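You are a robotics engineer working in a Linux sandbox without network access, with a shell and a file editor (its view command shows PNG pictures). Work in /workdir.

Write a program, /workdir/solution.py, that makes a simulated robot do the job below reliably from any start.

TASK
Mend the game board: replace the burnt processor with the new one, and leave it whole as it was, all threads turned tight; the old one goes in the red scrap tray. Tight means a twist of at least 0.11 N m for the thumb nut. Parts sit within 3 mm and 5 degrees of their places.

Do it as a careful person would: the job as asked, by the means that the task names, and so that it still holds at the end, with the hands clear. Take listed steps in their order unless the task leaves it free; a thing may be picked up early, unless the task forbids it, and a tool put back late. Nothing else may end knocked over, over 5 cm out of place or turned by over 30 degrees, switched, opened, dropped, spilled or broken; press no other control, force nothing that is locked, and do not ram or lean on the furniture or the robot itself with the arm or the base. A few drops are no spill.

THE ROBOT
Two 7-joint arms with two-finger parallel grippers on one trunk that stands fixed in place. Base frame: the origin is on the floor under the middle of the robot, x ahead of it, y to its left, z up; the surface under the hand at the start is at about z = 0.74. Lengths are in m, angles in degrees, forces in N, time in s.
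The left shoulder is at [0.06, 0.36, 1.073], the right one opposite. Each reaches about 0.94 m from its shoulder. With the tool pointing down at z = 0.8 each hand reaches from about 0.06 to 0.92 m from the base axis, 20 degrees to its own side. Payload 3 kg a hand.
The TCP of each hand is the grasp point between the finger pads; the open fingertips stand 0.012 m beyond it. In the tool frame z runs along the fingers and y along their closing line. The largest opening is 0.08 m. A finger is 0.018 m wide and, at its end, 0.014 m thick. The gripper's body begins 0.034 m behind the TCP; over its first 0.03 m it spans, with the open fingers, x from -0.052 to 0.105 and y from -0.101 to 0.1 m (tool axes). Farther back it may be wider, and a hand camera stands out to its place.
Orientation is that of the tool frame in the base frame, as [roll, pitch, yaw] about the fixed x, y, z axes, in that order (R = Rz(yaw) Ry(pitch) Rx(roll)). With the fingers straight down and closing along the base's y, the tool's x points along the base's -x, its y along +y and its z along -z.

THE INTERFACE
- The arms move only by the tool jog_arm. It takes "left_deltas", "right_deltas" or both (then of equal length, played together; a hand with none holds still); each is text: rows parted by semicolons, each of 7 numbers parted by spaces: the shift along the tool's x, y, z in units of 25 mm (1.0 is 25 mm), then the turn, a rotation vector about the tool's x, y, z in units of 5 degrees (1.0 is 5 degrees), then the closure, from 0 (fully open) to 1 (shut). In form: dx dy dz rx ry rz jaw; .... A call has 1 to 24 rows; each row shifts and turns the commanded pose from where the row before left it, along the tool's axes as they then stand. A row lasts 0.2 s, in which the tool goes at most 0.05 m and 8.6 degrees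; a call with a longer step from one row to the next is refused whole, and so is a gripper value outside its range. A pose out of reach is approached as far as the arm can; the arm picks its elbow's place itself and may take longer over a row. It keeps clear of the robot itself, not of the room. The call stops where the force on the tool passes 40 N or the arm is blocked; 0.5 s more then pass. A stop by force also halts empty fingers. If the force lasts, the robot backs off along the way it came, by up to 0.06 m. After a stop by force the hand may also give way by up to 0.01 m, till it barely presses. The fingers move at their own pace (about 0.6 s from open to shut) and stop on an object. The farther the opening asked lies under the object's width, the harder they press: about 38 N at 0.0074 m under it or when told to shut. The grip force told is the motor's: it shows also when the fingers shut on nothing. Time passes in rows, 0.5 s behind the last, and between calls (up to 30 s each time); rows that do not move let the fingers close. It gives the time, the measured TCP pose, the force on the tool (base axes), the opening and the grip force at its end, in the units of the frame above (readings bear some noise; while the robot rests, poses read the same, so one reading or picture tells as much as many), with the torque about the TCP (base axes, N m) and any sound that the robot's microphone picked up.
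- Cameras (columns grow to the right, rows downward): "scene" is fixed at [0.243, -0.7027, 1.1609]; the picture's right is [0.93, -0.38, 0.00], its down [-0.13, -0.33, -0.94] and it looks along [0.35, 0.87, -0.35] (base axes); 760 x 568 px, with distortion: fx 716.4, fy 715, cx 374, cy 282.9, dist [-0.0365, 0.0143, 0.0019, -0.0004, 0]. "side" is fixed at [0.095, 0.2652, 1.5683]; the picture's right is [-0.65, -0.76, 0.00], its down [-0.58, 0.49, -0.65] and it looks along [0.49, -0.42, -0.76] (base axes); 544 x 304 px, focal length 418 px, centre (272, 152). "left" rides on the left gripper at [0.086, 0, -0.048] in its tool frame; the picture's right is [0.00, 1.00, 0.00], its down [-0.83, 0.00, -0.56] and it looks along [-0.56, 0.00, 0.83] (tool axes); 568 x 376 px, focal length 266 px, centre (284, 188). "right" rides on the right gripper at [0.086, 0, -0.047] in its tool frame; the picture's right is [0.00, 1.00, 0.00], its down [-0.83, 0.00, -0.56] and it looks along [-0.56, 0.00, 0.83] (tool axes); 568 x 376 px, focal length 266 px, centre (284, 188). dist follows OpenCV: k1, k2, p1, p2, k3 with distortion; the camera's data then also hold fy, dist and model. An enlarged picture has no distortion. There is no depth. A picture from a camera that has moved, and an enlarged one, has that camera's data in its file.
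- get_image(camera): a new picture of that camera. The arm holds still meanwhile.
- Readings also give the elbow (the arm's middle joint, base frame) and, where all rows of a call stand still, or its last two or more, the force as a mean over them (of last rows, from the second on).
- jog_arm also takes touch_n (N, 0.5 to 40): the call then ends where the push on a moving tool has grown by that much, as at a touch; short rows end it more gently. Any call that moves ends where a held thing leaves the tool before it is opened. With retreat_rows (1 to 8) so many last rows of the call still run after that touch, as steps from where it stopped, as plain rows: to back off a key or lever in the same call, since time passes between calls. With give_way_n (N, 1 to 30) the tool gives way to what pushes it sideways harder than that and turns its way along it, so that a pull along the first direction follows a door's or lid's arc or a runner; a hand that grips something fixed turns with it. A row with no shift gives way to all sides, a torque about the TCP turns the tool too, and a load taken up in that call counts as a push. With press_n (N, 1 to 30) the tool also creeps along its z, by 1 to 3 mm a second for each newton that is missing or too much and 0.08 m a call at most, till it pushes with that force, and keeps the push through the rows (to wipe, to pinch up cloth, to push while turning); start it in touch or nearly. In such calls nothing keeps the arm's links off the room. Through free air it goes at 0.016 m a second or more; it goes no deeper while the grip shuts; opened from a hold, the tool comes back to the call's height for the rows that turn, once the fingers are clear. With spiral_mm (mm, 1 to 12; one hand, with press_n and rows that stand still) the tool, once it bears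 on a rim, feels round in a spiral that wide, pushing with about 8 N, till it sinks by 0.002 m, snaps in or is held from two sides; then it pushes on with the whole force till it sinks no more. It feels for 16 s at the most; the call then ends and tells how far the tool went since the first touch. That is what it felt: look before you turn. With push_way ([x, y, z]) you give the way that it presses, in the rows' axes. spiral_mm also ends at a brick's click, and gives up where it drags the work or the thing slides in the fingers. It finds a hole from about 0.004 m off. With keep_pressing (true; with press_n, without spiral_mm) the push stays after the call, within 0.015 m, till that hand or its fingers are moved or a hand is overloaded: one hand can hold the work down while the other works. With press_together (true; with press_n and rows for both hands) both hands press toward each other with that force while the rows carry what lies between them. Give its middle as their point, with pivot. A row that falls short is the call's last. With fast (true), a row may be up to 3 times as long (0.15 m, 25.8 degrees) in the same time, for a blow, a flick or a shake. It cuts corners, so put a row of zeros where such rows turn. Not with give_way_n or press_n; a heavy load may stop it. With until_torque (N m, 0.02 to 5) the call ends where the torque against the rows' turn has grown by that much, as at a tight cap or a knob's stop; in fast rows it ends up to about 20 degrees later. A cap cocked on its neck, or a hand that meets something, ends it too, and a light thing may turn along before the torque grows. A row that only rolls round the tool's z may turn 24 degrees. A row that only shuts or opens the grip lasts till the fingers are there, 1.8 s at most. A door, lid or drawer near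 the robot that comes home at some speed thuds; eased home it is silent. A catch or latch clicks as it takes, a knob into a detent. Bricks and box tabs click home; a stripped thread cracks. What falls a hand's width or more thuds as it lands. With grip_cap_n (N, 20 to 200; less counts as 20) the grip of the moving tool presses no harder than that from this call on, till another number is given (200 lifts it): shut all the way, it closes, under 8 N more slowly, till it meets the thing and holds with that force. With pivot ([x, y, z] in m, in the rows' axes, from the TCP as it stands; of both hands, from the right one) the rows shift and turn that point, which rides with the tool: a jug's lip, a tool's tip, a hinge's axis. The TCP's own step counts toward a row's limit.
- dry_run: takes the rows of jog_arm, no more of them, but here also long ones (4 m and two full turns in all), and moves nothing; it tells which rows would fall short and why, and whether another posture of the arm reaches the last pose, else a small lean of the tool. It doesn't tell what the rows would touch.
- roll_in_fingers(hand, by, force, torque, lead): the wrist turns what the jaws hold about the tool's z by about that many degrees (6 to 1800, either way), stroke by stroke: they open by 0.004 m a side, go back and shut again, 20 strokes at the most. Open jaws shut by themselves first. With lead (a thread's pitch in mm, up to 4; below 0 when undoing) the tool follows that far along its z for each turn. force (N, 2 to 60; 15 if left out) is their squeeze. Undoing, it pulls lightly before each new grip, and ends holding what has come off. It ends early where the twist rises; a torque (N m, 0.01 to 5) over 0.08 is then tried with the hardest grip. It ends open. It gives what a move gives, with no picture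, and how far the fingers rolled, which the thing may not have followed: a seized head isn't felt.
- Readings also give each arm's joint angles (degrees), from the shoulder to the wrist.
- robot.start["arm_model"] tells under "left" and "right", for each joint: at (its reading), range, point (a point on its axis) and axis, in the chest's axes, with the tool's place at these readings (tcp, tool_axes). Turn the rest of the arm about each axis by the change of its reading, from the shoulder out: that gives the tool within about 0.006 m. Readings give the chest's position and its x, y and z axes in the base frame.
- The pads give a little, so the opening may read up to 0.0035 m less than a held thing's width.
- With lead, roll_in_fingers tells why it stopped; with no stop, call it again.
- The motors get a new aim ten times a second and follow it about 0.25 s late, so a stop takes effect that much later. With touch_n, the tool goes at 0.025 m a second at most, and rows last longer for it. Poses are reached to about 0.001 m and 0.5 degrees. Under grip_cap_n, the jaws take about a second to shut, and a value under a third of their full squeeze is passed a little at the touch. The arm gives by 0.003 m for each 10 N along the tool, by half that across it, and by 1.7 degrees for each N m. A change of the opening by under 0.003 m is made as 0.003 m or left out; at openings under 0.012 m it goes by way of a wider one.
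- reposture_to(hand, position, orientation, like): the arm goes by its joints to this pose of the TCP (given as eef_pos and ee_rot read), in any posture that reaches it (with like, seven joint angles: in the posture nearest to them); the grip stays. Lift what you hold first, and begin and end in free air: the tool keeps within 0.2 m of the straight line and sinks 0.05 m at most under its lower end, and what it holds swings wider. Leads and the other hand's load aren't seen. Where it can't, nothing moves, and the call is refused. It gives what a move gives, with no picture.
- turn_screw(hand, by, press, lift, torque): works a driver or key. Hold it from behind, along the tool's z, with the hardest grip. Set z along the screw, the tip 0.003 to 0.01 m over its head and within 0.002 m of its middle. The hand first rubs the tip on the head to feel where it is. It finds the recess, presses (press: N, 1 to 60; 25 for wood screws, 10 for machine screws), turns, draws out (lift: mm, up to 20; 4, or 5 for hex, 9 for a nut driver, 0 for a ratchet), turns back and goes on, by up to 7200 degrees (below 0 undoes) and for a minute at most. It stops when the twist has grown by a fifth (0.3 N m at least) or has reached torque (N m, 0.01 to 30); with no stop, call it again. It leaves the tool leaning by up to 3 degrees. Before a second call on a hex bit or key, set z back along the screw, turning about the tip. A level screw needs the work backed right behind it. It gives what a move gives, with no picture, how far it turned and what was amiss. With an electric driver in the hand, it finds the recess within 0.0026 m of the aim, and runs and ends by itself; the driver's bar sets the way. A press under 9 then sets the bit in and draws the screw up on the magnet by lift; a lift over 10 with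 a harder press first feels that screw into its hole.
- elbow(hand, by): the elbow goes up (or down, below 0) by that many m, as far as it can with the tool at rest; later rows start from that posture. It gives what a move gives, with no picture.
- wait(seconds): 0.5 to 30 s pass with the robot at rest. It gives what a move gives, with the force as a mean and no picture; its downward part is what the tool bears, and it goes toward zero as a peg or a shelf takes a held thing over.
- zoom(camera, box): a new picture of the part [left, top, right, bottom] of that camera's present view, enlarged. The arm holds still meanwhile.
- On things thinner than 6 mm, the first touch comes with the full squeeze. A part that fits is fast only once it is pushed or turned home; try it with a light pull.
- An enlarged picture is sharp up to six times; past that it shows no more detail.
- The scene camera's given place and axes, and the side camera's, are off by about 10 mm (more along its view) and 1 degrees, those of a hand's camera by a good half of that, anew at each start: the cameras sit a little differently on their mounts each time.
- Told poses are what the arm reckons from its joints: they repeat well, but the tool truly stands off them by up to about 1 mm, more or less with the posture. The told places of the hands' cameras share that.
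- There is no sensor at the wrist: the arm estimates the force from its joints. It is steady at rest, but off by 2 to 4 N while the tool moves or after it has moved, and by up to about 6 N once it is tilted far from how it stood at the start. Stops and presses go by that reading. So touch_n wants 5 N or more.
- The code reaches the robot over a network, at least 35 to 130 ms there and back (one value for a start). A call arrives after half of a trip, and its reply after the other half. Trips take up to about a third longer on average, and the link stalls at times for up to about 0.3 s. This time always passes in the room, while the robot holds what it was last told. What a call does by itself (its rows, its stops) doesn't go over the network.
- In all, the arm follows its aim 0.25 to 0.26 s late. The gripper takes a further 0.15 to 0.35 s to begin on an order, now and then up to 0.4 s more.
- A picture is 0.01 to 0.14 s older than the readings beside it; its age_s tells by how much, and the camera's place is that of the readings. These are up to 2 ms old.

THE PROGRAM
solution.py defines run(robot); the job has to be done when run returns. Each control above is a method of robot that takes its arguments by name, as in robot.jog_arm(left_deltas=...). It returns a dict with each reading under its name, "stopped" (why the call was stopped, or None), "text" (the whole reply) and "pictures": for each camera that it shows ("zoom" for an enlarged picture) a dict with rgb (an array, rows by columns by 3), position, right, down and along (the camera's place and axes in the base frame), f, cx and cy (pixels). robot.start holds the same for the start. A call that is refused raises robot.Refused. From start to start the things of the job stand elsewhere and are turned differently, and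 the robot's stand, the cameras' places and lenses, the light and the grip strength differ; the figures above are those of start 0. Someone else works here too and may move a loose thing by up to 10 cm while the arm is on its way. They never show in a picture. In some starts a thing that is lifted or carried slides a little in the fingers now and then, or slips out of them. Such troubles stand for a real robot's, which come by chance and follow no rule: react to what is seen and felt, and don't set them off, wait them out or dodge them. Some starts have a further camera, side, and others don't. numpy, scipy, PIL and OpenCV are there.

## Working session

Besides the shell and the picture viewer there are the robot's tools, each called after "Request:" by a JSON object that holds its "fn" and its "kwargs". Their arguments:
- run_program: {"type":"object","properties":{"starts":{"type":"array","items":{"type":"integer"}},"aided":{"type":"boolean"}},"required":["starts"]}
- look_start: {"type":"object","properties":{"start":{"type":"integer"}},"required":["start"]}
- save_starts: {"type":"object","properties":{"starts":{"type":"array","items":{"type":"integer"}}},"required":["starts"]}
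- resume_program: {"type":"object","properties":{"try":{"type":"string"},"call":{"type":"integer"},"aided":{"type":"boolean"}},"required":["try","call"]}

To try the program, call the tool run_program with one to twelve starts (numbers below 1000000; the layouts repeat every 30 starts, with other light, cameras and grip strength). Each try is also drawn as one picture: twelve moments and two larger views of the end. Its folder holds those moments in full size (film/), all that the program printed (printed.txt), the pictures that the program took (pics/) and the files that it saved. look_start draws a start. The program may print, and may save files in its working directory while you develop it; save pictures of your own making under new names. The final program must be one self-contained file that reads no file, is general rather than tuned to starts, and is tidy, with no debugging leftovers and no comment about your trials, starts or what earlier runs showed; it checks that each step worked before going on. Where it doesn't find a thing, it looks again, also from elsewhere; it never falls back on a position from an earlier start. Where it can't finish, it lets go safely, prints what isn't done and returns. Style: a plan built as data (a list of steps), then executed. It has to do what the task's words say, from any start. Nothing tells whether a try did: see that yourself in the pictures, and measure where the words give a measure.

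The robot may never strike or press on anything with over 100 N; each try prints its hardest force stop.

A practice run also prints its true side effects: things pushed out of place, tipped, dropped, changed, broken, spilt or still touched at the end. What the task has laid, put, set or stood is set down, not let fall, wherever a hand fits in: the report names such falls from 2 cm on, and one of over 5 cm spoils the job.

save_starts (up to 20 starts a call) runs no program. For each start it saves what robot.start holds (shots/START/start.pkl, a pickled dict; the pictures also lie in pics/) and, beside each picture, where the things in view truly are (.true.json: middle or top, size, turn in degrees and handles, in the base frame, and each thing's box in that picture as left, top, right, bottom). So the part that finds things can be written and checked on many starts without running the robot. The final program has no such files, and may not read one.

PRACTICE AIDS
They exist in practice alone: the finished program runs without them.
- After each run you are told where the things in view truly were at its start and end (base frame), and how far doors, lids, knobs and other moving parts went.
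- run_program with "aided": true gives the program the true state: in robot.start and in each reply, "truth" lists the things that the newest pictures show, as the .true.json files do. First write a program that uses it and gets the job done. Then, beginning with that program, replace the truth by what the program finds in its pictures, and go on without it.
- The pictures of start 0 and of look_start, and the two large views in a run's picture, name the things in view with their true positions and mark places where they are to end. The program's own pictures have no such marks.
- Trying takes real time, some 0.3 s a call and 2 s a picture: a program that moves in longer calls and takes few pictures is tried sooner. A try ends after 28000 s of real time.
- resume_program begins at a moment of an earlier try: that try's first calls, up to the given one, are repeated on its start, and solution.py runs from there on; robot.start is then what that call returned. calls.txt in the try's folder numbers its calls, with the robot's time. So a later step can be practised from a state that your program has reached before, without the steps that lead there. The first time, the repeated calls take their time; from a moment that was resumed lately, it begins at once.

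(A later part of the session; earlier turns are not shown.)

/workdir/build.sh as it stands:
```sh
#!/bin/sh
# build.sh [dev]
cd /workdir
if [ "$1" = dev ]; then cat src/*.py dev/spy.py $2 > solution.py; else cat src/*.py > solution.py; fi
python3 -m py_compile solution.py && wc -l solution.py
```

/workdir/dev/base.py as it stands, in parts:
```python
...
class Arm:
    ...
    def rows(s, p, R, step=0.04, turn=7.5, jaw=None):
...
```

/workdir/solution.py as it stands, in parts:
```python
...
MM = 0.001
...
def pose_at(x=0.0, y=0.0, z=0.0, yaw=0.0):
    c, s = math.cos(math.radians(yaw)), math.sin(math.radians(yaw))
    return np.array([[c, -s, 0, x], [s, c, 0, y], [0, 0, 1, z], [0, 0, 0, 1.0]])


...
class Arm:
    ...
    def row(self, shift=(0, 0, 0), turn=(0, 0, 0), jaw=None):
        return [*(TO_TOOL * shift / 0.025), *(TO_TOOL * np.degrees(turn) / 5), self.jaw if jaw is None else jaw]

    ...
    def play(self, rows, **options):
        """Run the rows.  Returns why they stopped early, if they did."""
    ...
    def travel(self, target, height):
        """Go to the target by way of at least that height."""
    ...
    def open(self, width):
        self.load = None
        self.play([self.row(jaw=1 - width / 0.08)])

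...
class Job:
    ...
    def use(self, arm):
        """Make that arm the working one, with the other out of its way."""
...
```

```bash
cd /workdir; cut -c1-220 runs/012_start0/log.txt | sed -n 1,400p | grep -v "TRUTH \(game\|yellow\|orange\|pink\|red\|teal\|brown\)" | sed -n 20,230p
```

```text
  10.7    7           . jog_ l n1  -> [491.5, 2.7, 875.1] w80.0 g0 F[0.9, -1.4, -0.1] M-0.04 j7 47 
  10.7    8         track_board view8
  10.7    8           find BOARD view8 [0.492 0.003] 0.1300 0.7400 [0.02  0.02  0.02  0.017 0.017 0.349] => [[(491.1 2.1 738.6 y0.4 t0.4) 0.6955]] cpu0.3
  10.7    8           fit BOARD [view8] (491.1 2.1 738.6 y0.4 t0.4) => (491.1 2.1 738.6 y0.4 t0.4) 0.70
  10.7    8         track_board => True
  10.7    8         board (491.1 2.1 740.0 y0.4 t0.0)
  10.7    8       see_board => view8
  11.9    9         . jog_ l n1  -> [491.3, 2.6, 889.5] w80.0 g0 F[0.9, -0.9, -1.1] M-0.09 j7 47 
  13.5   10         . jog_ l n5  -> [491.2, -13.0, 889.8] w80.0 g0 F[-0.4, 0.6, -1.4] M0.04 j7 70 
  14.2   11         . jog_ l n1  -> [491.2, -12.9, 889.8] w80.0 g0 F[-0.4, 0.6, -1.4] M0.04 j7 70 
  14.2   12       find BOARD view12 [0.491 0.002] 0.0300 0.7400 [0.02  0.02  0.02  0.017 0.017 0.349] [-2.634  0.366  3.366] => [[(490.9 4.2 738.7 y0.4 t0.5) 0.6545]] cpu0.0
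  15.4   13         . jog_ l n2  -> [490.8, -12.8, 930.1] w80.0 g0 F[0.2, -1.3, -1.2] M-0.05 j7 69 
  17.0   14         . jog_ l n5  -> [491.2, -13.2, 930.2] w80.0 g0 F[-0.5, -0.1, -0.8] M-0.04 j7 -13 
  17.8   15         . jog_ l n1  -> [491.1, -13.3, 930.3] w80.0 g0 F[-0.5, -0.1, -0.8] M-0.04 j7 -13 
  17.8   16       find BOARD view16 [0.491 0.002] 0.0300 0.7400 [0.02  0.02  0.02  0.017 0.017 0.349] [-2.634  0.366  3.366] => [[(487.9 -2.3 737.9 y0.3 t0.4) 0.8229]] cpu0.0
  19.7   17         . jog_ l n6  -> [490.9, -13.2, 890.5] w80.0 g0 F[-0.2, -0.6, -0.7] M0.10 j7 -91 
  20.4   18         . jog_ l n1  -> [491.1, -13.4, 890.0] w80.0 g0 F[-0.1, -0.6, -0.6] M-0.06 j7 -91 
  20.4   19       find BOARD view19 [0.491 0.002] 0.0300 0.7400 [0.02  0.02  0.02  0.017 0.017 0.349] [-2.634  0.366  3.366] => [[(481.4 0.8 738.5 y0.4 t0.3) 0.6157]] cpu0.0
  21.6   20         . jog_ l n2  -> [491.3, -13.0, 930.1] w80.0 g0 F[-0.3, -0.1, -1.9] M-0.08 j7 -94 
  23.1   21         . jog_ l n5  -> [491.1, -13.3, 930.0] w80.0 g0 F[-0.5, -2.0, -0.6] M-0.02 j7 -169 
  23.9   22         . jog_ l n1  -> [491.1, -13.5, 930.0] w80.0 g0 F[-0.5, -1.9, -0.8] M0.01 j7 -169 
  23.9   23       find BOARD view23 [0.491 0.002] 0.0300 0.7400 [0.02  0.02  0.02  0.017 0.017 0.349] [-2.634  0.366  3.366] => [[(482.9 7.1 738.3 y0.4 t0.4) 0.7400]] cpu0.0
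  23.9   23       fit BOARD [view12 view16 view19 view23] (486.0 2.8 740.0 y0.3 t0.0) => (486.0 2.8 740.0 y0.4 t0.0) 0.69
  23.9   23     board (486.0 2.8 740.0 y0.4 t0.0) mount [ 1.07 -2.   -3.93  0.33 -0.05 -0.06]
  23.9   23     free_spot left
  25.3   24         . jog_ l n3  -> [490.9, -14.0, 999.8] w80.0 g0 F[-0.5, -0.9, -1.2] M0.09 j7 -174 
  29.2   25         . jog_ l n16  -> [339.7, 2.7, 1000.1] w80.0 g0 F[1.0, -0.2, -0.6] M-0.05 j7 45 
  30.0   26         . jog_ l n1  -> [340.1, 2.6, 1000.1] w80.0 g0 F[1.0, -0.2, -0.6] M-0.06 j7 45 
  30.0   27     free_spot => (456.0 177.8 740.0 y0.0 t0.0)
  30.0   27     nut_height left <first nut seat>
  30.0   27       see_board left
  32.1   28           . jog_ l n7  -> [486.1, 2.9, 874.4] w80.0 g0 F[-1.3, -0.1, 0.0] M-0.03 j7 52 
  32.9   29           . jog_ l n1  -> [486.1, 2.8, 874.8] w80.0 g0 F[-1.0, 0.1, 0.0] M0.01 j7 52 
  32.9   30         track_board view30
  32.9   30           find BOARD view30 [0.486 0.003] 0.1300 0.7400 [0.02  0.02  0.001 0.003 0.003 0.349] => [[(486.1 2.8 740.0 y0.4 t0.1) 0.6682]] cpu0.4
  32.9   30           fit BOARD [view30] (486.1 2.8 740.0 y0.4 t0.1) => (486.1 2.8 740.0 y0.4 t0.1) 0.66
  32.9   30         track_board => True
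  32.9   30         board (486.1 2.8 740.0 y0.4 t0.0)
  32.9   30       see_board => view30
  32.9   31       fit NUT [view31] (465.9 22.6 806.0 y0.4 t0.0) => (465.9 22.6 806.1 y0.4 t0.0) 0.74
  32.9   31       fit NUT [view31] (465.9 22.6 808.0 y0.4 t0.0) => (465.9 22.6 806.1 y0.4 t0.0) 0.74
  32.9   31       fit NUT [view31] (465.9 22.6 810.0 y0.4 t0.0) => (465.9 22.6 809.1 y0.4 t0.0) 0.19
  32.9   31     nut_height => 0.0001
  32.9   31     straddle left <first nut seat> 0.0001 1
  36.6   32         . jog_ l n12  -> [465.6, 22.3, 842.1] w27.6 g0 F[-0.4, -1.1, 0.5] M0.00 j7 -154 
  37.4   33         . jog_ l n1  -> [465.6, 22.2, 838.3] w27.6 g0 F[-0.5, -0.8, -0.2] M-0.01 j7 -154 
  37.4   33       feel [0.8201 0.0040]
  39.0   34           . jog_ l n5 {'touch_n': 6} -> [465.8, 22.4, 820.1] w27.6 g0 F[-0.8, -0.4, -0.5] M-0.02 j7 -152 
  39.0   34       feel => False
  39.0   34       settle (465.9 22.6 820.1 y129.4 t0.0)
  39.8   35           . jog_ l n1  -> [466.0, 22.6, 820.2] w27.6 g0 F[-0.7, -0.4, -0.5] M-0.03 j7 -152 
  39.8   35       settled [ 0.08 -0.05  0.12] yaw 0.23 tilt 0.10
  39.8   35     stroke left <first nut seat> 262.9000
  45.9   36         . jog_ l n24 {'grip_cap_n': 28} -> [465.9, 22.7, 820.6] w28.2 g0 F[-0.2, -1.3, 0.0] M0.02 j7 -153 
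  45.9   36     stroke left <first nut seat> 262.9000
  52.5   37         . jog_ l n24 {'grip_cap_n': 28} -> [466.1, 22.2, 820.7] w28.2 g0 F[-0.8, -1.0, 0.0] M-0.07 j7 -153 
  52.5   37     stroke left <first nut seat> 262.9000
  58.9   38         . jog_ l n24 {'grip_cap_n': 28} -> [466.0, 22.5, 821.0] w28.3 g0 F[0.4, -0.2, -0.6] M0.09 j7 -153 
  58.9   38     stroke left <first nut seat> 262.9000
  65.3   39         . jog_ l n24 {'grip_cap_n': 28} -> [465.8, 22.4, 820.2] w28.3 g0 F[-1.1, -0.7, -2.0] M-0.05 j7 -153 
  65.3   39     nut_height left <first nut seat>
  65.3   39       see_board left
  66.3   40           . jog_ l n2  -> [466.2, 22.3, 875.5] w28.3 g0 F[1.2, -0.8, -1.2] M-0.12 j7 -157 
  69.0   41           . jog_ l n11  -> [485.8, 2.2, 875.8] w28.3 g0 F[-0.3, -0.6, 0.1] M-0.03 j7 53 
  69.8   42           . jog_ l n1  -> [486.2, 2.5, 875.3] w28.3 g0 F[0.2, -1.3, 0.1] M0.01 j7 53 
  69.8   43               TRUTH thumb nut1 [466, 23, 813] yaw -37 tilt 0
  69.8   43         track_board view43
  69.8   43           find BOARD view43 [0.486 0.003] 0.1300 0.7400 [0.02  0.02  0.001 0.003 0.003 0.349] => [[(486.0 2.9 740.1 y0.4 t0.1) 0.6788]] cpu0.3
  69.8   43           fit BOARD [view43] (486.0 2.9 740.1 y0.4 t0.1) => (486.0 2.9 740.1 y0.4 t0.1) 0.68
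  69.8   43         track_board => True
  69.8   43         board (486.0 2.9 740.1 y0.4 t0.0)
  69.8   43       see_board => view43
  69.8   44       fit NUT [view44] (465.9 22.8 806.1 y0.4 t0.0) => (465.9 22.7 808.1 y0.4 t0.0) 0.77
  69.8   44       fit NUT [view44] (465.9 22.8 808.1 y0.4 t0.0) => (465.9 22.7 808.1 y0.4 t0.0) 0.77
  69.8   44       fit NUT [view44] (465.9 22.8 810.1 y0.4 t0.0) => (465.9 22.7 808.1 y0.4 t0.0) 0.77
  69.8   44     nut_height => 0.0020
  69.8   44     straddle left <first nut seat> 0.0020 1
  73.2   45         . jog_ l n12  -> [465.5, 22.8, 842.6] w28.3 g0 F[0.5, -0.4, 1.6] M-0.05 j7 -153 
  74.0   46         . jog_ l n1  -> [465.8, 22.5, 840.9] w28.3 g0 F[0.4, -1.2, 1.4] M-0.08 j7 -153 
  74.0   46       feel [0.8221 0.0040]
  75.6   47           . jog_ l n5 {'touch_n': 6} -> [465.6, 22.0, 821.2] w28.3 g0 F[0.4, -1.1, 0.0] M-0.02 j7 -152 
  75.6   47       feel => False
  75.6   47       settle (465.9 22.8 822.1 y129.4 t0.0)
  76.4   48           . jog_ l n1  -> [465.7, 22.4, 822.2] w28.3 g0 F[1.1, -0.6, -0.4] M-0.03 j7 -152 
  77.4   49           . jog_ l n2  -> [465.7, 22.3, 822.1] w28.3 g0 F[1.1, -0.7, -0.3] M-0.02 j7 -152 
  78.4   50           . jog_ l n2  -> [465.9, 23.3, 822.2] w28.3 g0 F[0.8, -0.7, -0.6] M0.00 j7 -152 
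  79.3   51           . jog_ l n2  -> [465.9, 23.2, 822.2] w28.3 g0 F[0.8, -0.7, -0.6] M0.00 j7 -152 
  80.3   52           . jog_ l n2  -> [465.7, 22.2, 822.1] w28.3 g0 F[0.8, -0.4, -0.5] M0.00 j7 -152 
  81.3   53           . jog_ l n2  -> [466.1, 23.2, 822.2] w28.3 g0 F[0.6, -0.8, -0.7] M0.03 j7 -152 
  81.3   53       settled [0.23 0.44 0.13] yaw -0.08 tilt 0.22
  81.3   53     stroke left <first nut seat> 262.9000
  87.8   54         . jog_ l n24 {'grip_cap_n': 28} -> [466.3, 22.7, 822.1] w28.3 g0 F[1.3, -0.1, -0.5] M-0.03 j7 -152 
  87.8   54     stroke left <first nut seat> 262.9000
  94.4   55         . jog_ l n24 {'grip_cap_n': 28} -> [466.4, 22.7, 822.0] w28.3 g0 F[-0.6, -1.1, -1.7] M0.03 j7 -152 
  94.4   55     stroke left <first nut seat> 262.9000
 101.0   56         . jog_ l n24 {'grip_cap_n': 28} -> [466.2, 22.5, 822.7] w28.3 g0 F[-0.1, -0.4, -0.2] M-0.12 j7 -152 
 101.0   56     nut_height left <first nut seat>
 101.0   56       see_board left
 101.9   57           . jog_ l n2  -> [466.1, 22.6, 874.7] w28.3 g0 F[1.2, -1.1, -1.1] M-0.04 j7 -155 
 104.7   58           . jog_ l n11  -> [486.0, 1.9, 875.7] w28.3 g0 F[-0.9, -0.9, 0.3] M0.10 j7 54 
 105.5   59           . jog_ l n1  -> [485.9, 2.6, 875.5] w28.3 g0 F[-0.3, -1.0, 0.4] M0.05 j7 54 
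 105.5   60               TRUTH thumb nut1 [466, 23, 815] yaw 53 tilt 0
 105.5   60               TRUTH thumb nut2 [506, -17, 811] yaw 0 tilt 0
 105.5   60               TRUTH burnt processor1 [486, 3, 761] yaw 0 tilt 0
 105.5   60         track_board view60
 105.5   60           find BOARD view60 [0.486 0.003] 0.1300 0.7400 [0.02  0.02  0.001 0.003 0.003 0.349] => [[(485.9 2.9 740.1 y0.4 t0.1) 0.6545]] cpu0.2
 105.5   60           fit BOARD [view60] (485.9 2.9 740.1 y0.4 t0.1) => (485.9 2.9 740.1 y0.4 t0.1) 0.66
 105.5   60         track_board => True
 105.5   60         board (485.9 2.9 740.1 y0.4 t0.0)
 105.5   60       see_board => view60
 105.5   61       fit NUT [view61] (465.7 22.8 806.1 y0.4 t0.0) => (465.8 22.8 809.7 y0.4 t0.0) 0.79
 105.5   61       fit NUT [view61] (465.7 22.8 808.1 y0.4 t0.0) => (465.8 22.8 809.7 y0.4 t0.0) 0.79
 105.5   61       fit NUT [view61] (465.7 22.8 810.1 y0.4 t0.0) => (465.8 22.8 809.7 y0.4 t0.0) 0.79
 105.5   61     nut_height => 0.0036
 105.5   61     straddle left <first nut seat> 0.0036 1
 108.9   62         . jog_ l n12  -> [465.3, 22.4, 842.8] w28.3 g0 F[0.2, -1.2, 1.1] M0.00 j7 -152 
 109.7   63         . jog_ l n1  -> [466.0, 22.6, 842.2] w28.3 g0 F[0.1, -1.2, 1.0] M-0.05 j7 -152 
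 109.7   63       feel [0.8237 0.0040]
 111.3   64           . jog_ l n5 {'touch_n': 6} -> [466.0, 22.4, 823.5] w28.3 g0 F[-0.4, -1.9, 0.3] M-0.03 j7 -151 
 111.3   64       feel => False
 111.3   64       settle (465.7 22.8 823.7 y129.4 t0.0)
 112.1   65           . jog_ l n1  -> [466.0, 22.4, 823.6] w28.3 g0 F[-0.3, -1.9, 0.3] M-0.03 j7 -151 
 113.0   66           . jog_ l n2  -> [466.0, 22.4, 823.6] w28.3 g0 F[-0.3, -1.9, 0.3] M-0.03 j7 -151 
 114.0   67           . jog_ l n2  -> [465.1, 22.7, 824.5] w28.3 g0 F[0.4, -1.7, -0.2] M-0.08 j7 -151 
 115.0   68           . jog_ l n2  -> [465.2, 22.8, 823.7] w28.3 g0 F[0.1, -1.6, 0.1] M0.03 j7 -151 
 116.0   69           . jog_ l n2  -> [466.0, 22.7, 823.8] w28.3 g0 F[-0.5, -1.6, 0.5] M0.03 j7 -151 
 116.0   69       settled [ 0.25 -0.09  0.08] yaw -0.07 tilt 0.10
 127.1   70       . roll l n1 {'hand': 'left', 'by': -900, 'lead': -0.7, 'force': 20} -> [466.7, 23.3, 829.6] w15.3 g18 F[-0.2, -0.9, -1.3] M-0.05 j7 116 STOP it has come off its thread and is still held
 127.1   70         text: fingers rolled: -310.0 | strokes: 2 | stopped: it has come off its thread and is still held
 128.3   71       . jog_ l n1 {'grip_cap_n': 28} -> [466.7, 23.3, 829.6] w15.3 g23 F[-0.2, -0.9, -1.3] M-0.06 j7 116 
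 128.3   71     lift left <first nut seat>
 128.3   71       feel [0.8356 0.0020] [0.8410 0.0050]
 129.7   72           . jog_ l n4 {'touch_n': 9} -> [467.1, 24.0, 840.9] w15.3 g22 F[-0.4, -1.4, -1.0] M-0.09 j7 115 
 129.7   72       feel => False
 130.5   73         . jog_ l n1  -> [467.1, 23.9, 840.7] w15.3 g23 F[-0.4, -1.5, -0.9] M-0.09 j7 115 
 130.5   73   unscrew => left
 130.5   73   park left <first nut hand>
 130.5   73     free_spot left
 130.5   73     free_spot => (456.0 177.8 740.0 y0.0 t0.0)
 133.5   74       . jog_ l n14  -> [457.3, 148.2, 841.3] w2.7 g0 F[0.4, -1.1, -1.3] M-0.05 j7 30 STOP stopped in row 12 (left hand): the held thing left the tool; the commanded pose is now the measured one
 133.5   74   !! park Dropped the first nut slipped out of the hand
 133.5   74 !! take_off Dropped the first nut slipped out of the hand
 133.5   74 recover 
 134.7   75     . jog_ l n1  -> [457.3, 147.9, 841.3] w14.3 g0 F[0.1, -1.5, -1.0] M0.01 j7 30 
 134.7   75   feel [0.8470 0.0050]
 135.5   76       . jog_ l n1 {'touch_n': 15} -> [457.5, 147.8, 846.9] w14.3 g0 F[0.9, -0.9, -0.7] M0.01 j7 29 
 135.5   76   feel => False
 135.5   76 take_off first nut
 135.5   76   fetch <first nut lost>
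 135.5   76     free_spot left
 135.5   76     free_spot => (456.0 177.8 740.0 y0.0 t0.0)
 135.5   76     pick left <first nut lost>
 135.5   76       locate left <first nut lost>
 136.2   77           . jog_ l n1  -> [457.6, 147.8, 847.0] w14.3 g0 F[0.8, -0.9, -0.7] M0.02 j7 29 
 137.0   78           . jog_ l n1  -> [457.6, 147.9, 844.8] w14.3 g0 F[1.1, -1.8, -0.1] M0.00 j7 29 
 137.8   79           . jog_ l n1  -> [457.6, 147.9, 844.8] w14.3 g0 F[1.2, -1.8, 0.0] M0.00 j7 29 
 137.8   80               TRUTH thumb nut1 [460, 113, 745] yaw -67 tilt 0
 137.8   80         spot left view80 <first nut lost> 0.1300 0.7400
 137.8   80           find NUT view80 [0.457 0.148] 0.1300 0.7400 => [[(460.4 112.6 740.0 y-0.0 t0.0) 0.4444]] cpu0.1
 137.8   80           examine left view80 <first nut lost> (460.4 112.6 740.0 y-0.0 t0.0) [0.02  0.02  0.001 0.005 0.005 0.349]
 137.8   81             fit NUT [view81] (460.4 112.6 740.0 y-0.0 t0.0) => (459.5 113.0 740.1 y-0.0 t0.0) 0.68
 137.8   81           examine => (459.5 113.0 740.1 y-0.0 t0.0)
 137.8   81         spot => (459.5 113.0 740.1 y0.2 t0.0)
 139.6   82         . jog_ l n2  -> [459.0, 112.9, 838.8] w28.2 g0 F[-0.4, -0.5, 0.5] M-0.04 j7 34 
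 140.8   83         . jog_ l n3  -> [460.2, 113.1, 777.0] w28.2 g0 F[1.0, 1.7, 4.4] M0.02 j7 34 
 141.5   84         . jog_ l n1  -> [460.2, 113.1, 776.9] w28.2 g0 F[1.0, 1.2, 4.4] M0.03 j7 34 
 141.5   85       examine left view85 <first nut lost> (459.5 113.0 740.1 y0.2 t0.0) [0.001 0.001 0.    0.005 0.005 0.017]
 141.5   86         fit NUT [view86] (459.5 113.0 740.1 y0.2 t0.0) => (459.6 113.1 740.2 y0.2 t0.1) 0.70
 141.5   86       examine => (459.6 113.1 740.2 y0.2 t0.1)
 141.5   86       feel [0.7581 0.0050] [0.7541 0.0020]
 142.8   87           . jog_ l n6 {'touch_n': 6} -> [460.5, 112.9, 776.5] w28.2 g0 F[0.8, -0.9, -0.4] M0.08 j7 34 STOP stopped in row 2 (left hand): the force on the tool changed by as much as was asked; the commanded po
 142.8   87       feel => True
 142.8   87     !! pick Trouble the hand can't get down to the first nut
 142.8   87   !! fetch Trouble the hand can't get down to the first nut
 142.8   87 !! take_off Trouble the hand can't get down to the first nut
 142.8   87 recover 
 144.2   88     . jog_ l n1  -> [460.5, 112.7, 776.4] w40.2 g0 F[0.7, -1.9, 0.4] M0.04 j7 34 
 144.2   88   feel [0.8470 0.0050]
 147.5   89       . jog_ l n14 {'touch_n': 15} -> [460.4, 111.7, 846.6] w40.2 g0 F[0.4, -0.7, -0.7] M-0.03 j7 34 
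 147.5   89   feel => False
 147.5   89 take_off first nut
 147.5   89   fetch <first nut lost>
 147.5   89     free_spot left
 147.5   89     free_spot => (456.0 177.8 740.0 y0.0 t0.0)
 147.5   89     pick left <first nut lost>
 147.5   89       locate left <first nut lost>
 148.3   90           . jog_ l n1  -> [458.7, 111.5, 846.1] w40.2 g0 F[0.9, -1.5, 0.0] M-0.06 j7 35 
 149.1   91           . jog_ l n1  -> [458.7, 111.8, 844.0] w40.2 g0 F[-0.2, -1.4, 0.5] M0.02 j7 35 
 149.9   92           . jog_ l n1  -> [458.8, 111.7, 844.3] w40.2 g0 F[-0.1, -1.4, 0.4] M0.02 j7 35 
 149.9   93         spot left view93 <first nut lost> 0.1300 0.7400
 149.9   93           find NUT view93 [0.459 0.113] 0.1300 0.7400 => [[(460.5 113.1 740.0 y0.0 t0.0) 0.3611]] cpu0.1
 149.9   93           examine left view93 <first nut lost> (460.5 113.1 740.0 y0.0 t0.0) [0.02  0.02  0.001 0.005 0.005 0.349]
 149.9   94             fit NUT [view94] (460.5 113.1 740.0 y0.0 t0.0) => (459.3 113.1 740.1 y0.0 t0.0) 0.68
 149.9   94           examine => (459.3 113.1 740.1 y0.0 t0.0)
 149.9   94         spot => (459.3 113.1 740.1 y0.2 t0.0)
 151.4   95         . jog_ l n1  -> [458.8, 112.0, 838.2] w28.2 g0 F[-0.5, -0.6, 0.3] M-0.02 j7 35 
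 152.8   96         . jog_ l n3  -> [458.6, 113.4, 780.5] w28.2 g0 F[-1.5, 0.1, 0.0] M0.04 j7 37 STOP stopped in row 3 (left hand): the force on the tool passed its limit at 40 N (the readings are from after the stop); t
 152.8   96     !! pick Trouble the left arm was stopped on its way
 152.8   96   !! fetch Trouble the left arm was stopped on its way
 152.8   96 !! take_off Trouble the left arm was stopped on its way
 152.8   96 recover 
 153.8   97     . jog_ l n1  -> [458.7, 113.2, 780.4] w40.2 g0 F[-1.2, 0.3, 0.2] M0.02 j7 37 
 153.8   97   feel [0.8470 0.0050]
 157.0   98       . jog_ l n13 {'touch_n': 15} -> [459.1, 113.5, 846.7] w40.2 g0 F[-0.5, -1.5, -0.1] M-0.01 j7 35 
 157.0   98   feel => False
 157.0   98 take_off first nut
 157.0   98   fetch <first nut lost>
 157.0   98     free_spot left
 157.0   98     free_spot => (456.0 177.8 740.0 y0.0 t0.0)
 157.0   98     pick left <first nut lost>
 157.0   98       locate left <first nut lost>
```

View /workdir/runs/012_start0/film.png

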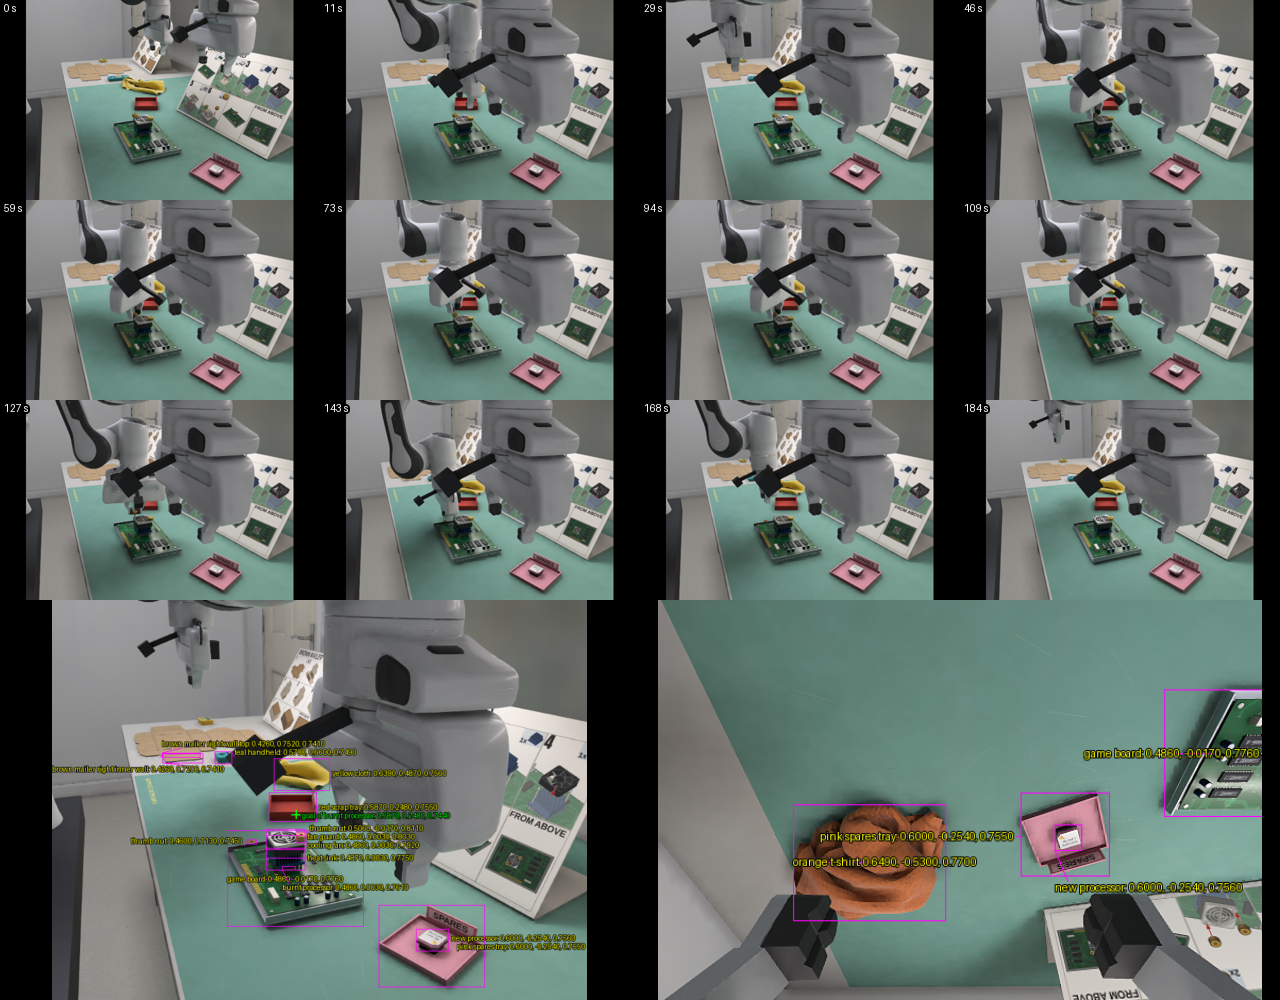

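```bash
cd /workdir; f() { cut -c1-200 $1 | grep -v "TRUTH \(game\|yellow\|orange\|pink\|red\|teal\|brown\)"; }; f runs/012_start3/log.txt | grep -n "!!\|hold (\|settled\|TRUTH new\|STOP" | cut -c1-190 | head -120
```

```text
4:   0.0    0       TRUTH new processor1 [759, -267, 756] yaw -18 tilt 0
72:  41.5   36       settled [ 0.08 -0.21  0.01] yaw 0.16 tilt 0.20
107:  78.9   51       settled [ 0.02 -0.04  0.27] yaw 0.14 tilt 0.30
136: 102.2   62       settled [-0.1  -0.23 -0.11] yaw 0.16 tilt 0.20
137: 139.7   63       . roll l n1 {'hand': 'left', 'by': -900, 'lead': -0.7, 'force': 20} -> [680.0, 120.3, 829.3] w15.4 g18 F[0.0, 0.2, -0.6] M-0.06 j7 112 STOP it has come off its thread a
155: 151.2   71           . jog_ l n8 {'touch_n': 6} -> [533.5, 105.1, 754.7] w15.2 g27 F[1.5, -0.6, -1.0] M0.17 j7 33 STOP stopped in row 8 (left hand): the force on the tool changed by as 
189: 164.0   83       settled [ 0.16 -0.12  0.13] yaw 0.01 tilt 0.36
223: 200.9   97       settled [ 0.   -0.01  0.05] yaw 0.10 tilt 0.14
255: 232.4  110       settled [ 0.29  0.01 -0.31] yaw 0.01 tilt 0.42
256: 243.7  111       . roll l n1 {'hand': 'left', 'by': -900, 'lead': -0.7, 'force': 20} -> [706.0, 69.7, 829.5] w15.4 g17 F[0.3, 0.1, -0.8] M0.11 j7 111 STOP it has come off its thread and
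274: 255.7  119           . jog_ l n8 {'touch_n': 6} -> [538.3, 174.1, 754.4] w15.2 g28 F[0.8, -0.1, -0.7] M0.13 j7 22 STOP stopped in row 8 (left hand): the force on the tool changed by as 
315: 272.1  138       settled [-0.12  0.2   0.18] yaw 0.01 tilt 0.14
332: 283.9  146           . jog_ l n8 {'touch_n': 6} -> [512.2, 39.5, 754.4] w48.8 g27 F[0.1, -1.2, -0.2] M0.09 j7 37 STOP stopped in row 8 (left hand): the force on the tool changed by as m
371: 298.4  163       settled [ 0.05 -0.02  0.42] yaw 0.43 tilt 0.30
388: 311.6  171           . jog_ l n8 {'touch_n': 6} -> [604.1, -104.5, 756.9] w49.3 g28 F[0.3, 1.3, -0.2] M0.18 j7 42 STOP stopped in row 8 (left hand): the force on the tool changed by as 
426: 326.0  187       settled [ 0.28 -0.06  0.  ] yaw 0.44 tilt 0.00
443: 339.9  195           . jog_ l n8 {'touch_n': 6} -> [513.1, -55.5, 759.3] w49.5 g30 F[-0.4, 2.1, 1.1] M0.11 j7 45 STOP stopped in row 8 (left hand): the force on the tool changed by as m
491: 363.1  217       settled [ 0.49  0.52 -0.14] yaw -0.18 tilt 0.20
509: 376.6  225           . jog_ l n8 {'touch_n': 6} -> [742.0, 289.6, 760.7] w26.8 g28 F[-0.6, -0.4, 2.3] M0.20 j7 9 STOP stopped in row 8 (left hand): the force on the tool changed by as m
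583: 420.0  266         settled [ 0.2   0.09 -0.11] yaw -0.06 tilt 0.22
591: 426.3  269         . jog_ r n17  -> [532.0, -149.2, 842.8] w22.9 g0 F[1.9, -0.2, 0.8] M0.09 j7 32 STOP stopped in row 15 (right hand): the held thing left the tool; the commanded pose i
592: 426.3  269     !! park Dropped the new processor slipped out of the hand
593: 426.3  269   !! fetch Dropped the new processor slipped out of the hand
594: 426.3  269 !! put_on Dropped the new processor slipped out of the hand
612: 438.8  277               TRUTH new processor1 [548, -153, 744] yaw 1 tilt 0
632: 446.1  287       settled [ 0.3   0.   -0.42] yaw 0.16 tilt 0.22
643: 454.9  293               TRUTH new processor1 [693, 94, 822] yaw -17 tilt 0
658: 454.9  294         hold (0.1 -0.2 -15.2 y0.1 t0.0) [0.    0.    0.002]
667: 461.5  300       settled [-0.47 -0.68 -0.24] yaw 0.13 tilt 0.30
678: 467.8  307             TRUTH new processor1 [692, 94, 761] yaw -18 tilt 0
719: 482.7  325       settled [ 0.74  0.22 -0.28] yaw 0.16 tilt 0.22
745: 491.1  332         hold (-0.5 -0.1 -18.4 y-0.0 t0.0) [ 0.     0.    -0.001]
754: 497.0  338       settled [-0.05 -0.35 -0.27] yaw 0.30 tilt 0.41
756: 501.5  339           . jog_ l n18 {'touch_n': 6} -> [693.7, 94.9, 783.3] w49.5 g28 F[-1.2, -1.4, 2.6] M0.12 j7 9 STOP stopped in row 18 (left hand): the force on the tool changed by as 
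802: 516.6  359       settled [0.25 0.05 0.25] yaw 0.32 tilt 0.10
828: 524.8  366         hold (-0.4 -0.1 -16.4 y-0.1 t0.0) [ 0.     0.    -0.002]
837: 530.9  372       settled [-0.71  0.12  0.1 ] yaw 0.02 tilt 0.14
886: 549.4  394       settled [0.2  0.01 0.16] yaw 0.05 tilt 0.10
912: 557.2  401         hold (0.0 -0.1 -13.4 y-0.1 t0.0) [ 0.     0.    -0.002]
921: 563.2  407       settled [ 0.45  0.19 -0.37] yaw 0.22 tilt 0.14
972: 582.5  430         settled [ 0.16  0.04 -0.27] yaw 0.00 tilt 0.10
997: 589.7  437         hold (-0.0 -0.1 -14.0 y0.0 t0.0) [0. 0. 0.]
1006: 595.7  443       settled [-0.08  0.35  0.48] yaw -0.05 tilt 0.32
1008: 597.6  444           . jog_ l n6 {'touch_n': 6} -> [679.8, 120.1, 824.1] w15.2 g26 F[-0.6, -0.2, 0.2] M-0.03 j7 32 STOP stopped in row 6 (left hand): the force on the tool changed by a
1042: 614.8  457       settled [ 0.13 -0.03  0.57] yaw 0.24 tilt 0.22
1077: 651.6  470       settled [0.22 0.14 0.  ] yaw -0.07 tilt 0.14
1094: 681.9  478               TRUTH new processor1 [691, 94, 761] yaw -17 tilt 0
1118: 692.3  487       settled [-0.16  0.17 -0.32] yaw 0.03 tilt 0.28
1121: 694.6  489         . jog_ l n20 {'until_torque': 0.15} -> [678.8, 120.6, 820.0] w15.8 g26 F[-0.8, 0.9, 0.5] M0.07 j7 69 STOP stopped in row 2 (left hand): the torque grew by the amount
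1125: 698.8  493         . jog_ l n20 {'until_torque': 0.15} -> [678.7, 120.5, 820.0] w16.1 g26 F[-0.2, 1.4, -0.4] M0.02 j7 67 STOP stopped in row 2 (left hand): the torque grew by the amoun
1159: 710.8  508         settled [ 0.25  0.07 -0.24] yaw -0.10 tilt 0.10
1184: 719.1  515         !! check_hold Trouble the second nut has shifted in the fingers
1185: 719.1  515       !! line_up Trouble the second nut has shifted in the fingers
1186: 719.1  515     !! insert Trouble the second nut has shifted in the fingers
1187: 719.1  515   !! start_thread Trouble the second nut has shifted in the fingers
1188: 719.1  515 !! screw_on Trouble the second nut has shifted in the fingers
1202: 728.1  521           . jog_ l n8 {'touch_n': 6} -> [537.6, 140.4, 753.5] w15.2 g25 F[1.5, 0.7, -1.5] M0.01 j7 30 STOP stopped in row 8 (left hand): the force on the tool changed by as 
1240: 742.9  540         settled [-0.39 -0.71  0.33] yaw 0.30 tilt 0.22
1265: 750.5  547         hold (1.0 -0.1 -13.8 y0.0 t0.0) [0. 0. 0.]
1272: 754.5  551       settled [-0.1   0.16 -0.6 ] yaw 0.18 tilt 0.10
1274: 756.2  552           . jog_ l n5 {'touch_n': 6} -> [703.5, 70.6, 826.4] w15.2 g28 F[-0.6, -0.3, 2.4] M0.03 j7 33 STOP stopped in row 5 (left hand): the force on the tool changed by as 
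1299: 758.6  557         hold (1.0 -0.2 -13.7 y0.0 t0.0) [0. 0. 0.]
1308: 764.8  563       settled [ 0.34  0.1  -0.08] yaw 0.17 tilt 0.10
1310: 766.6  564           . jog_ l n6 {'touch_n': 6} -> [704.8, 70.5, 823.9] w15.2 g28 F[-0.1, -0.5, 0.8] M0.13 j7 33 STOP stopped in row 6 (left hand): the force on the tool changed by as 
1342: 782.7  576       settled [-0.13  0.07  0.47] yaw -0.24 tilt 0.22
1377: 821.3  591       settled [-0.26 -0.14  0.44] yaw -0.14 tilt 0.14
1394: 851.8  599               TRUTH new processor1 [691, 94, 761] yaw -18 tilt 0
1416: 860.4  606       settled [ 0.15 -0.19 -0.3 ] yaw -0.51 tilt 0.00
1423: 872.8  612         . jog_ l n20 {'until_torque': 0.15} -> [705.3, 70.7, 820.5] w15.4 g25 F[2.0, 2.3, -2.4] M0.29 j7 71 STOP stopped in row 2 (left hand): the torque grew by the amount 
1427: 877.6  616         . jog_ l n20 {'until_torque': 0.15} -> [705.1, 70.7, 820.7] w15.4 g28 F[-0.3, 0.6, 0.0] M0.23 j7 71 STOP stopped in row 2 (left hand): the torque grew by the amount 
```

```bash
cd /workdir; f() { cut -c1-200 $1 | grep -v "TRUTH \(game\|yellow\|orange\|pink\|red\|teal\|brown\)"; }; f runs/012_start2/log.txt | grep -B12 -A1 "!! check_hold" | cut -c1-150 | head -60;  f runs/012_start2/log.txt | grep "hold ("
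```

```text
 564.0  426           fit BOARD [view426] (506.2 128.9 739.8 y33.9 t0.0) => (506.2 128.9 739.8 y33.9 t0.1) 0.65
 564.0  426         track_board => True
 564.0  426         board (506.2 128.9 739.8 y33.9 t0.0)
 564.0  426         check_hold left view426 <first nut hand>
 564.0  427           fit NUT [view427] (477.8 133.9 817.8 y1.8 t0.3) => (477.9 133.9 818.0 y1.8 t0.3) 0.60
 564.0  427           fit NUT [view427] (477.8 133.9 817.8 y1.8 t0.3) => (477.8 133.9 818.2 y1.8 t1.5) 0.76
 564.0  427           fit NUT [view427] (474.8 133.9 817.8 y1.8 t0.3) => (476.1 133.9 819.1 y1.8 t0.9) 0.75
 564.0  427           fit NUT [view427] (480.8 134.0 817.8 y1.8 t0.3) => (478.7 133.9 817.8 y1.8 t1.8) 0.76
 564.0  427           fit NUT [view427] (477.8 134.0 814.8 y1.8 t0.3) => (477.7 134.8 813.0 y1.8 t4.1) 0.22
 564.0  427           fit NUT [view427] (474.8 133.9 814.8 y1.8 t0.3) => (474.2 134.5 814.3 y1.8 t3.3) 0.26
 564.0  427           fit NUT [view427] (480.8 134.0 814.8 y1.8 t0.3) => (479.8 133.9 817.2 y1.8 t2.3) 0.79
 564.0  427           fit NUT [view427] (477.8 134.0 811.8 y1.8 t0.3) => (478.0 134.7 812.1 y1.8 t4.4) 0.31
 564.0  427         !! check_hold Trouble the first nut has shifted in the fingers
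 564.0  427       !! line_up Trouble the first nut has shifted in the fingers
--
 591.8  454           fit BOARD [view454] (506.3 128.9 740.1 y33.9 t0.0) => (506.3 128.9 740.0 y33.9 t0.1) 0.65
 591.8  454         track_board => True
 591.8  454         board (506.3 128.9 740.0 y33.9 t0.0)
 591.8  454         check_hold left view454 <first nut hand>
 591.8  455           fit NUT [view455] (479.0 134.1 817.6 y1.7 t0.2) => (479.2 134.2 817.8 y1.7 t0.3) 0.58
 591.8  455           fit NUT [view455] (479.0 134.1 817.6 y1.7 t0.2) => (478.3 134.2 818.5 y1.7 t1.5) 0.75
 591.8  455           fit NUT [view455] (476.0 134.1 817.6 y1.7 t0.2) => (477.4 134.2 818.9 y1.7 t1.2) 0.75
 591.8  455           fit NUT [view455] (482.0 134.2 817.6 y1.7 t0.2) => (480.2 134.1 817.5 y1.7 t2.2) 0.78
 591.8  455           fit NUT [view455] (479.0 134.1 814.6 y1.7 t0.2) => (478.2 135.2 813.2 y1.6 t5.2) 0.19
 591.8  455           fit NUT [view455] (476.0 134.1 814.6 y1.7 t0.2) => (476.2 135.1 813.4 y1.7 t2.1) 0.27
 591.8  455           fit NUT [view455] (482.0 134.2 814.6 y1.7 t0.2) => (480.9 134.1 817.1 y1.7 t2.6) 0.81
 591.8  455           fit NUT [view455] (479.0 134.1 811.6 y1.7 t0.2) => (479.6 135.0 811.6 y1.7 t5.1) 0.38
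 591.8  455         !! check_hold Trouble the first nut has shifted in the fingers
 591.8  455       !! line_up Trouble the first nut has shifted in the fingers
--
 743.2  563           fit BOARD [view563] (504.1 129.9 740.1 y34.1 t0.0) => (504.1 129.9 740.1 y34.1 t0.1) 0.58
 743.2  563         track_board => True
 743.2  563         board (504.1 129.9 740.1 y34.1 t0.0)
 743.2  563         check_hold left view563 <second nut hand>
 743.2  564           fit NUT [view564] (532.3 125.1 818.0 y3.7 t0.3) => (532.3 125.1 818.1 y3.7 t0.4) 0.62
 743.2  564           fit NUT [view564] (532.3 125.1 818.0 y3.7 t0.3) => (532.2 125.1 818.3 y3.7 t1.8) 0.74
 743.2  564           fit NUT [view564] (529.3 124.9 818.0 y3.7 t0.3) => (530.7 125.1 819.1 y3.7 t1.3) 0.74
 743.2  564           fit NUT [view564] (535.3 125.3 818.0 y3.7 t0.3) => (533.7 125.2 817.5 y3.7 t2.4) 0.76
 743.2  564           fit NUT [view564] (532.3 125.1 815.0 y3.7 t0.3) => (531.7 124.8 813.2 y3.8 t4.4) 0.41
 743.2  564           fit NUT [view564] (529.3 124.9 815.0 y3.7 t0.3) => (529.6 125.1 814.6 y3.6 t4.6) 0.37
 743.2  564           fit NUT [view564] (535.3 125.3 815.0 y3.7 t0.3) => (534.5 125.2 817.1 y3.7 t2.7) 0.79
 743.2  564           fit NUT [view564] (532.3 125.1 812.0 y3.7 t0.3) => (532.7 124.8 812.7 y3.7 t4.1) 0.38
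 743.2  564         !! check_hold Trouble the second nut has shifted in the fingers
 743.2  564       !! line_up Trouble the second nut has shifted in the fingers
--
 776.0  595           fit BOARD [view595] (504.1 129.9 740.1 y34.0 t0.1) => (504.1 129.8 740.1 y34.1 t0.1) 0.62
 776.0  595         track_board => True
 776.0  595         board (504.1 129.8 740.1 y34.1 t0.0)
 776.0  595         check_hold left view595 <second nut hand>
 776.0  596           fit NUT [view596] (531.7 124.3 818.3 y3.7 t0.3) => (531.9 124.3 818.5 y3.7 t0.3) 0.61
 776.0  596           fit NUT [view596] (531.7 124.3 818.3 y3.7 t0.3) => (531.6 124.3 818.9 y3.7 t1.8) 0.74
 776.0  596           fit NUT [view596] (528.7 124.1 818.3 y3.7 t0.3) => (530.4 124.3 819.5 y3.7 t1.4) 0.74
 776.0  596           fit NUT [view596] (534.7 124.5 818.3 y3.7 t0.3) => (532.7 124.4 818.3 y3.7 t2.2) 0.75
 776.0  596           fit NUT [view596] (531.7 124.3 815.3 y3.7 t0.3) => (531.1 124.0 814.6 y3.7 t0.9) 0.29
 776.0  596           fit NUT [view596] (528.7 124.1 815.3 y3.7 t0.3) => (529.0 124.0 815.6 y3.7 t1.7) 0.33
 776.0  596           fit NUT [view596] (534.7 124.4 815.3 y3.7 t0.3) => (533.8 124.4 817.7 y3.7 t2.6) 0.76
 776.0  596           fit NUT [view596] (531.7 124.3 812.3 y3.7 t0.3) => (531.8 124.2 813.4 y3.7 t4.6) 0.18
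 776.0  596         !! check_hold Trouble the second nut has shifted in the fingers
 776.0  596       !! line_up Trouble the second nut has shifted in the fingers
--
 414.0  274         hold (0.1 0.6 -15.5 y-0.4 t0.0) [ 0.     0.    -0.007]
 457.1  314         hold (0.7 0.1 -19.6 y-0.1 t0.0) [ 0.     0.    -0.001]
 494.8  352         hold (0.4 -0.0 -16.4 y0.1 t0.0) [0.    0.    0.002]
 529.1  389         hold (-0.4 -0.0 -14.6 y0.1 t0.0) [0.    0.    0.001]
 619.3  483         hold (0.1 -0.0 -13.5 y0.0 t0.0) [0. 0. 0.]
 864.6  683         hold (1.1 -0.1 -14.0 y0.0 t0.0) [0. 0. 0.]
```

```bash
cd /workdir
cat > dev/x1.py <<'EOF'

def run(robot):
    job = Job(robot); rng = np.random.default_rng(1)
    L = open("log.txt", "w")
    for arm, place in ((job.arms[0], pose_at(0.5, 0.1, 0.87, 10)), (job.arms[1], pose_at(0.68, -0.1, 0.87, -20))):
        job.use(arm); arm.travel(place, 0.9)
        def go(tag, *rows):
            arm.play([arm.row(arm.aim[:3, :3].T @ (np.array(r) * MM)) for r in rows])
            print(tag, rows[0], len(rows), "aim", ((arm.aim - place)[:3, 3] * 1e3).round(2), "err", ((arm.pose - arm.aim)[:3, 3] * 1e3).round(2), file=L, flush=True)
        go("still", (0, 0, 0)); go("still", (0, 0, 0))
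        for i in range(8): go("small", (0.2, 0, 0))
        for i in range(8): go("small", (0, 0.2, 0))
        for i in range(6): go("small", (0, -0.2, 0))
        for i in range(8): go("z2", (0, 0, 2 * (-1) ** i))
        for i in range(8): go("z2y", (0, 0.2, 2 * (-1) ** i))
        for i in range(8): go("z5", (0, 0, 5 * (-1) ** i))
        for i in range(6): go("y1", (0, (-1) ** i, 0))
        for i in range(6): go("y3", (0, 3 * (-1) ** i, 0))
        for i in range(6): go("updown", (0.2, 0, 2), (0, 0, -2))
        for i in range(4): go("still", (0, 0, 0), (0, 0, 0), (0, 0, 0))
EOF
cat src/*.py dev/x1.py > solution.py
```

```text
(no output)
```

Request:
{"fn": "run_program", "kwargs": {"starts": [3], "aided": true}}

```text
start 3: the program ran to its end; ended at 126 s after 147 calls; force stops 0; side effects: none; picture: runs/013_start3/film.png
truly, at the start (base frame, m): game board middle [0.687, 0.075, 0.776], turned -108.0 degrees; heat sink middle [0.693, 0.094, 0.775], turned -108.0 degrees; cooling fan middle [0.693, 0.094, 0.792], turned -108.0 degrees; fan guard middle [0.693, 0.094, 0.803], turned -108.0 degrees; new processor middle [0.759, -0.267, 0.756], turned -108.0 degrees; thumb nut middle [0.68, 0.119, 0.811], turned -108.0 degrees; thumb nut middle [0.706, 0.069, 0.811], turned -108.0 degrees; burnt processor middle [0.693, 0.094, 0.761], turned -108.0 degrees; game scrap top [0.741, 0.287, 0.744], turned -85.0 degrees; pink spares tray middle [0.759, -0.267, 0.755], turned -108.0 degrees; red scrap tray middle [0.741, 0.287, 0.755], turned -85.0 degrees
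truly, at the end (base frame, m): game board middle [0.687, 0.075, 0.776], turned -108.0 degrees; heat sink middle [0.693, 0.094, 0.775], turned -108.0 degrees; cooling fan middle [0.693, 0.094, 0.792], turned -108.0 degrees; fan guard middle [0.693, 0.094, 0.803], turned -108.0 degrees; new processor middle [0.759, -0.267, 0.756], turned -108.0 degrees; thumb nut middle [0.68, 0.119, 0.811], turned -108.0 degrees; thumb nut middle [0.706, 0.069, 0.811], turned -108.0 degrees; burnt processor middle [0.693, 0.094, 0.761], turned -108.0 degrees; game scrap top [0.741, 0.287, 0.744], turned -85.0 degrees; pink spares tray middle [0.759, -0.267, 0.755], turned -108.0 degrees; game board leaflet middle [1.027, 0.04, 0.873], turned -109.0 degrees; red scrap tray middle [0.741, 0.287, 0.755], turned -85.0 degrees; brown mailer right inner wall middle [0.576, 0.72, 0.741], turned to 0.0 degrees (shut 90.0, open 0.0)
truly, parts that move: brown mailer right inner wall turns from 90 (shut) to 0 (open) degrees: 0 at the start, 0 to 0 on the way, 0 at the end
```

```bash
cd /workdir; cat runs/013_start3/log.txt | sed 's/  */ /g' | paste - - | column -t -s$'\t' | cut -c1-170
```

```text
bash: column: command not found
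```

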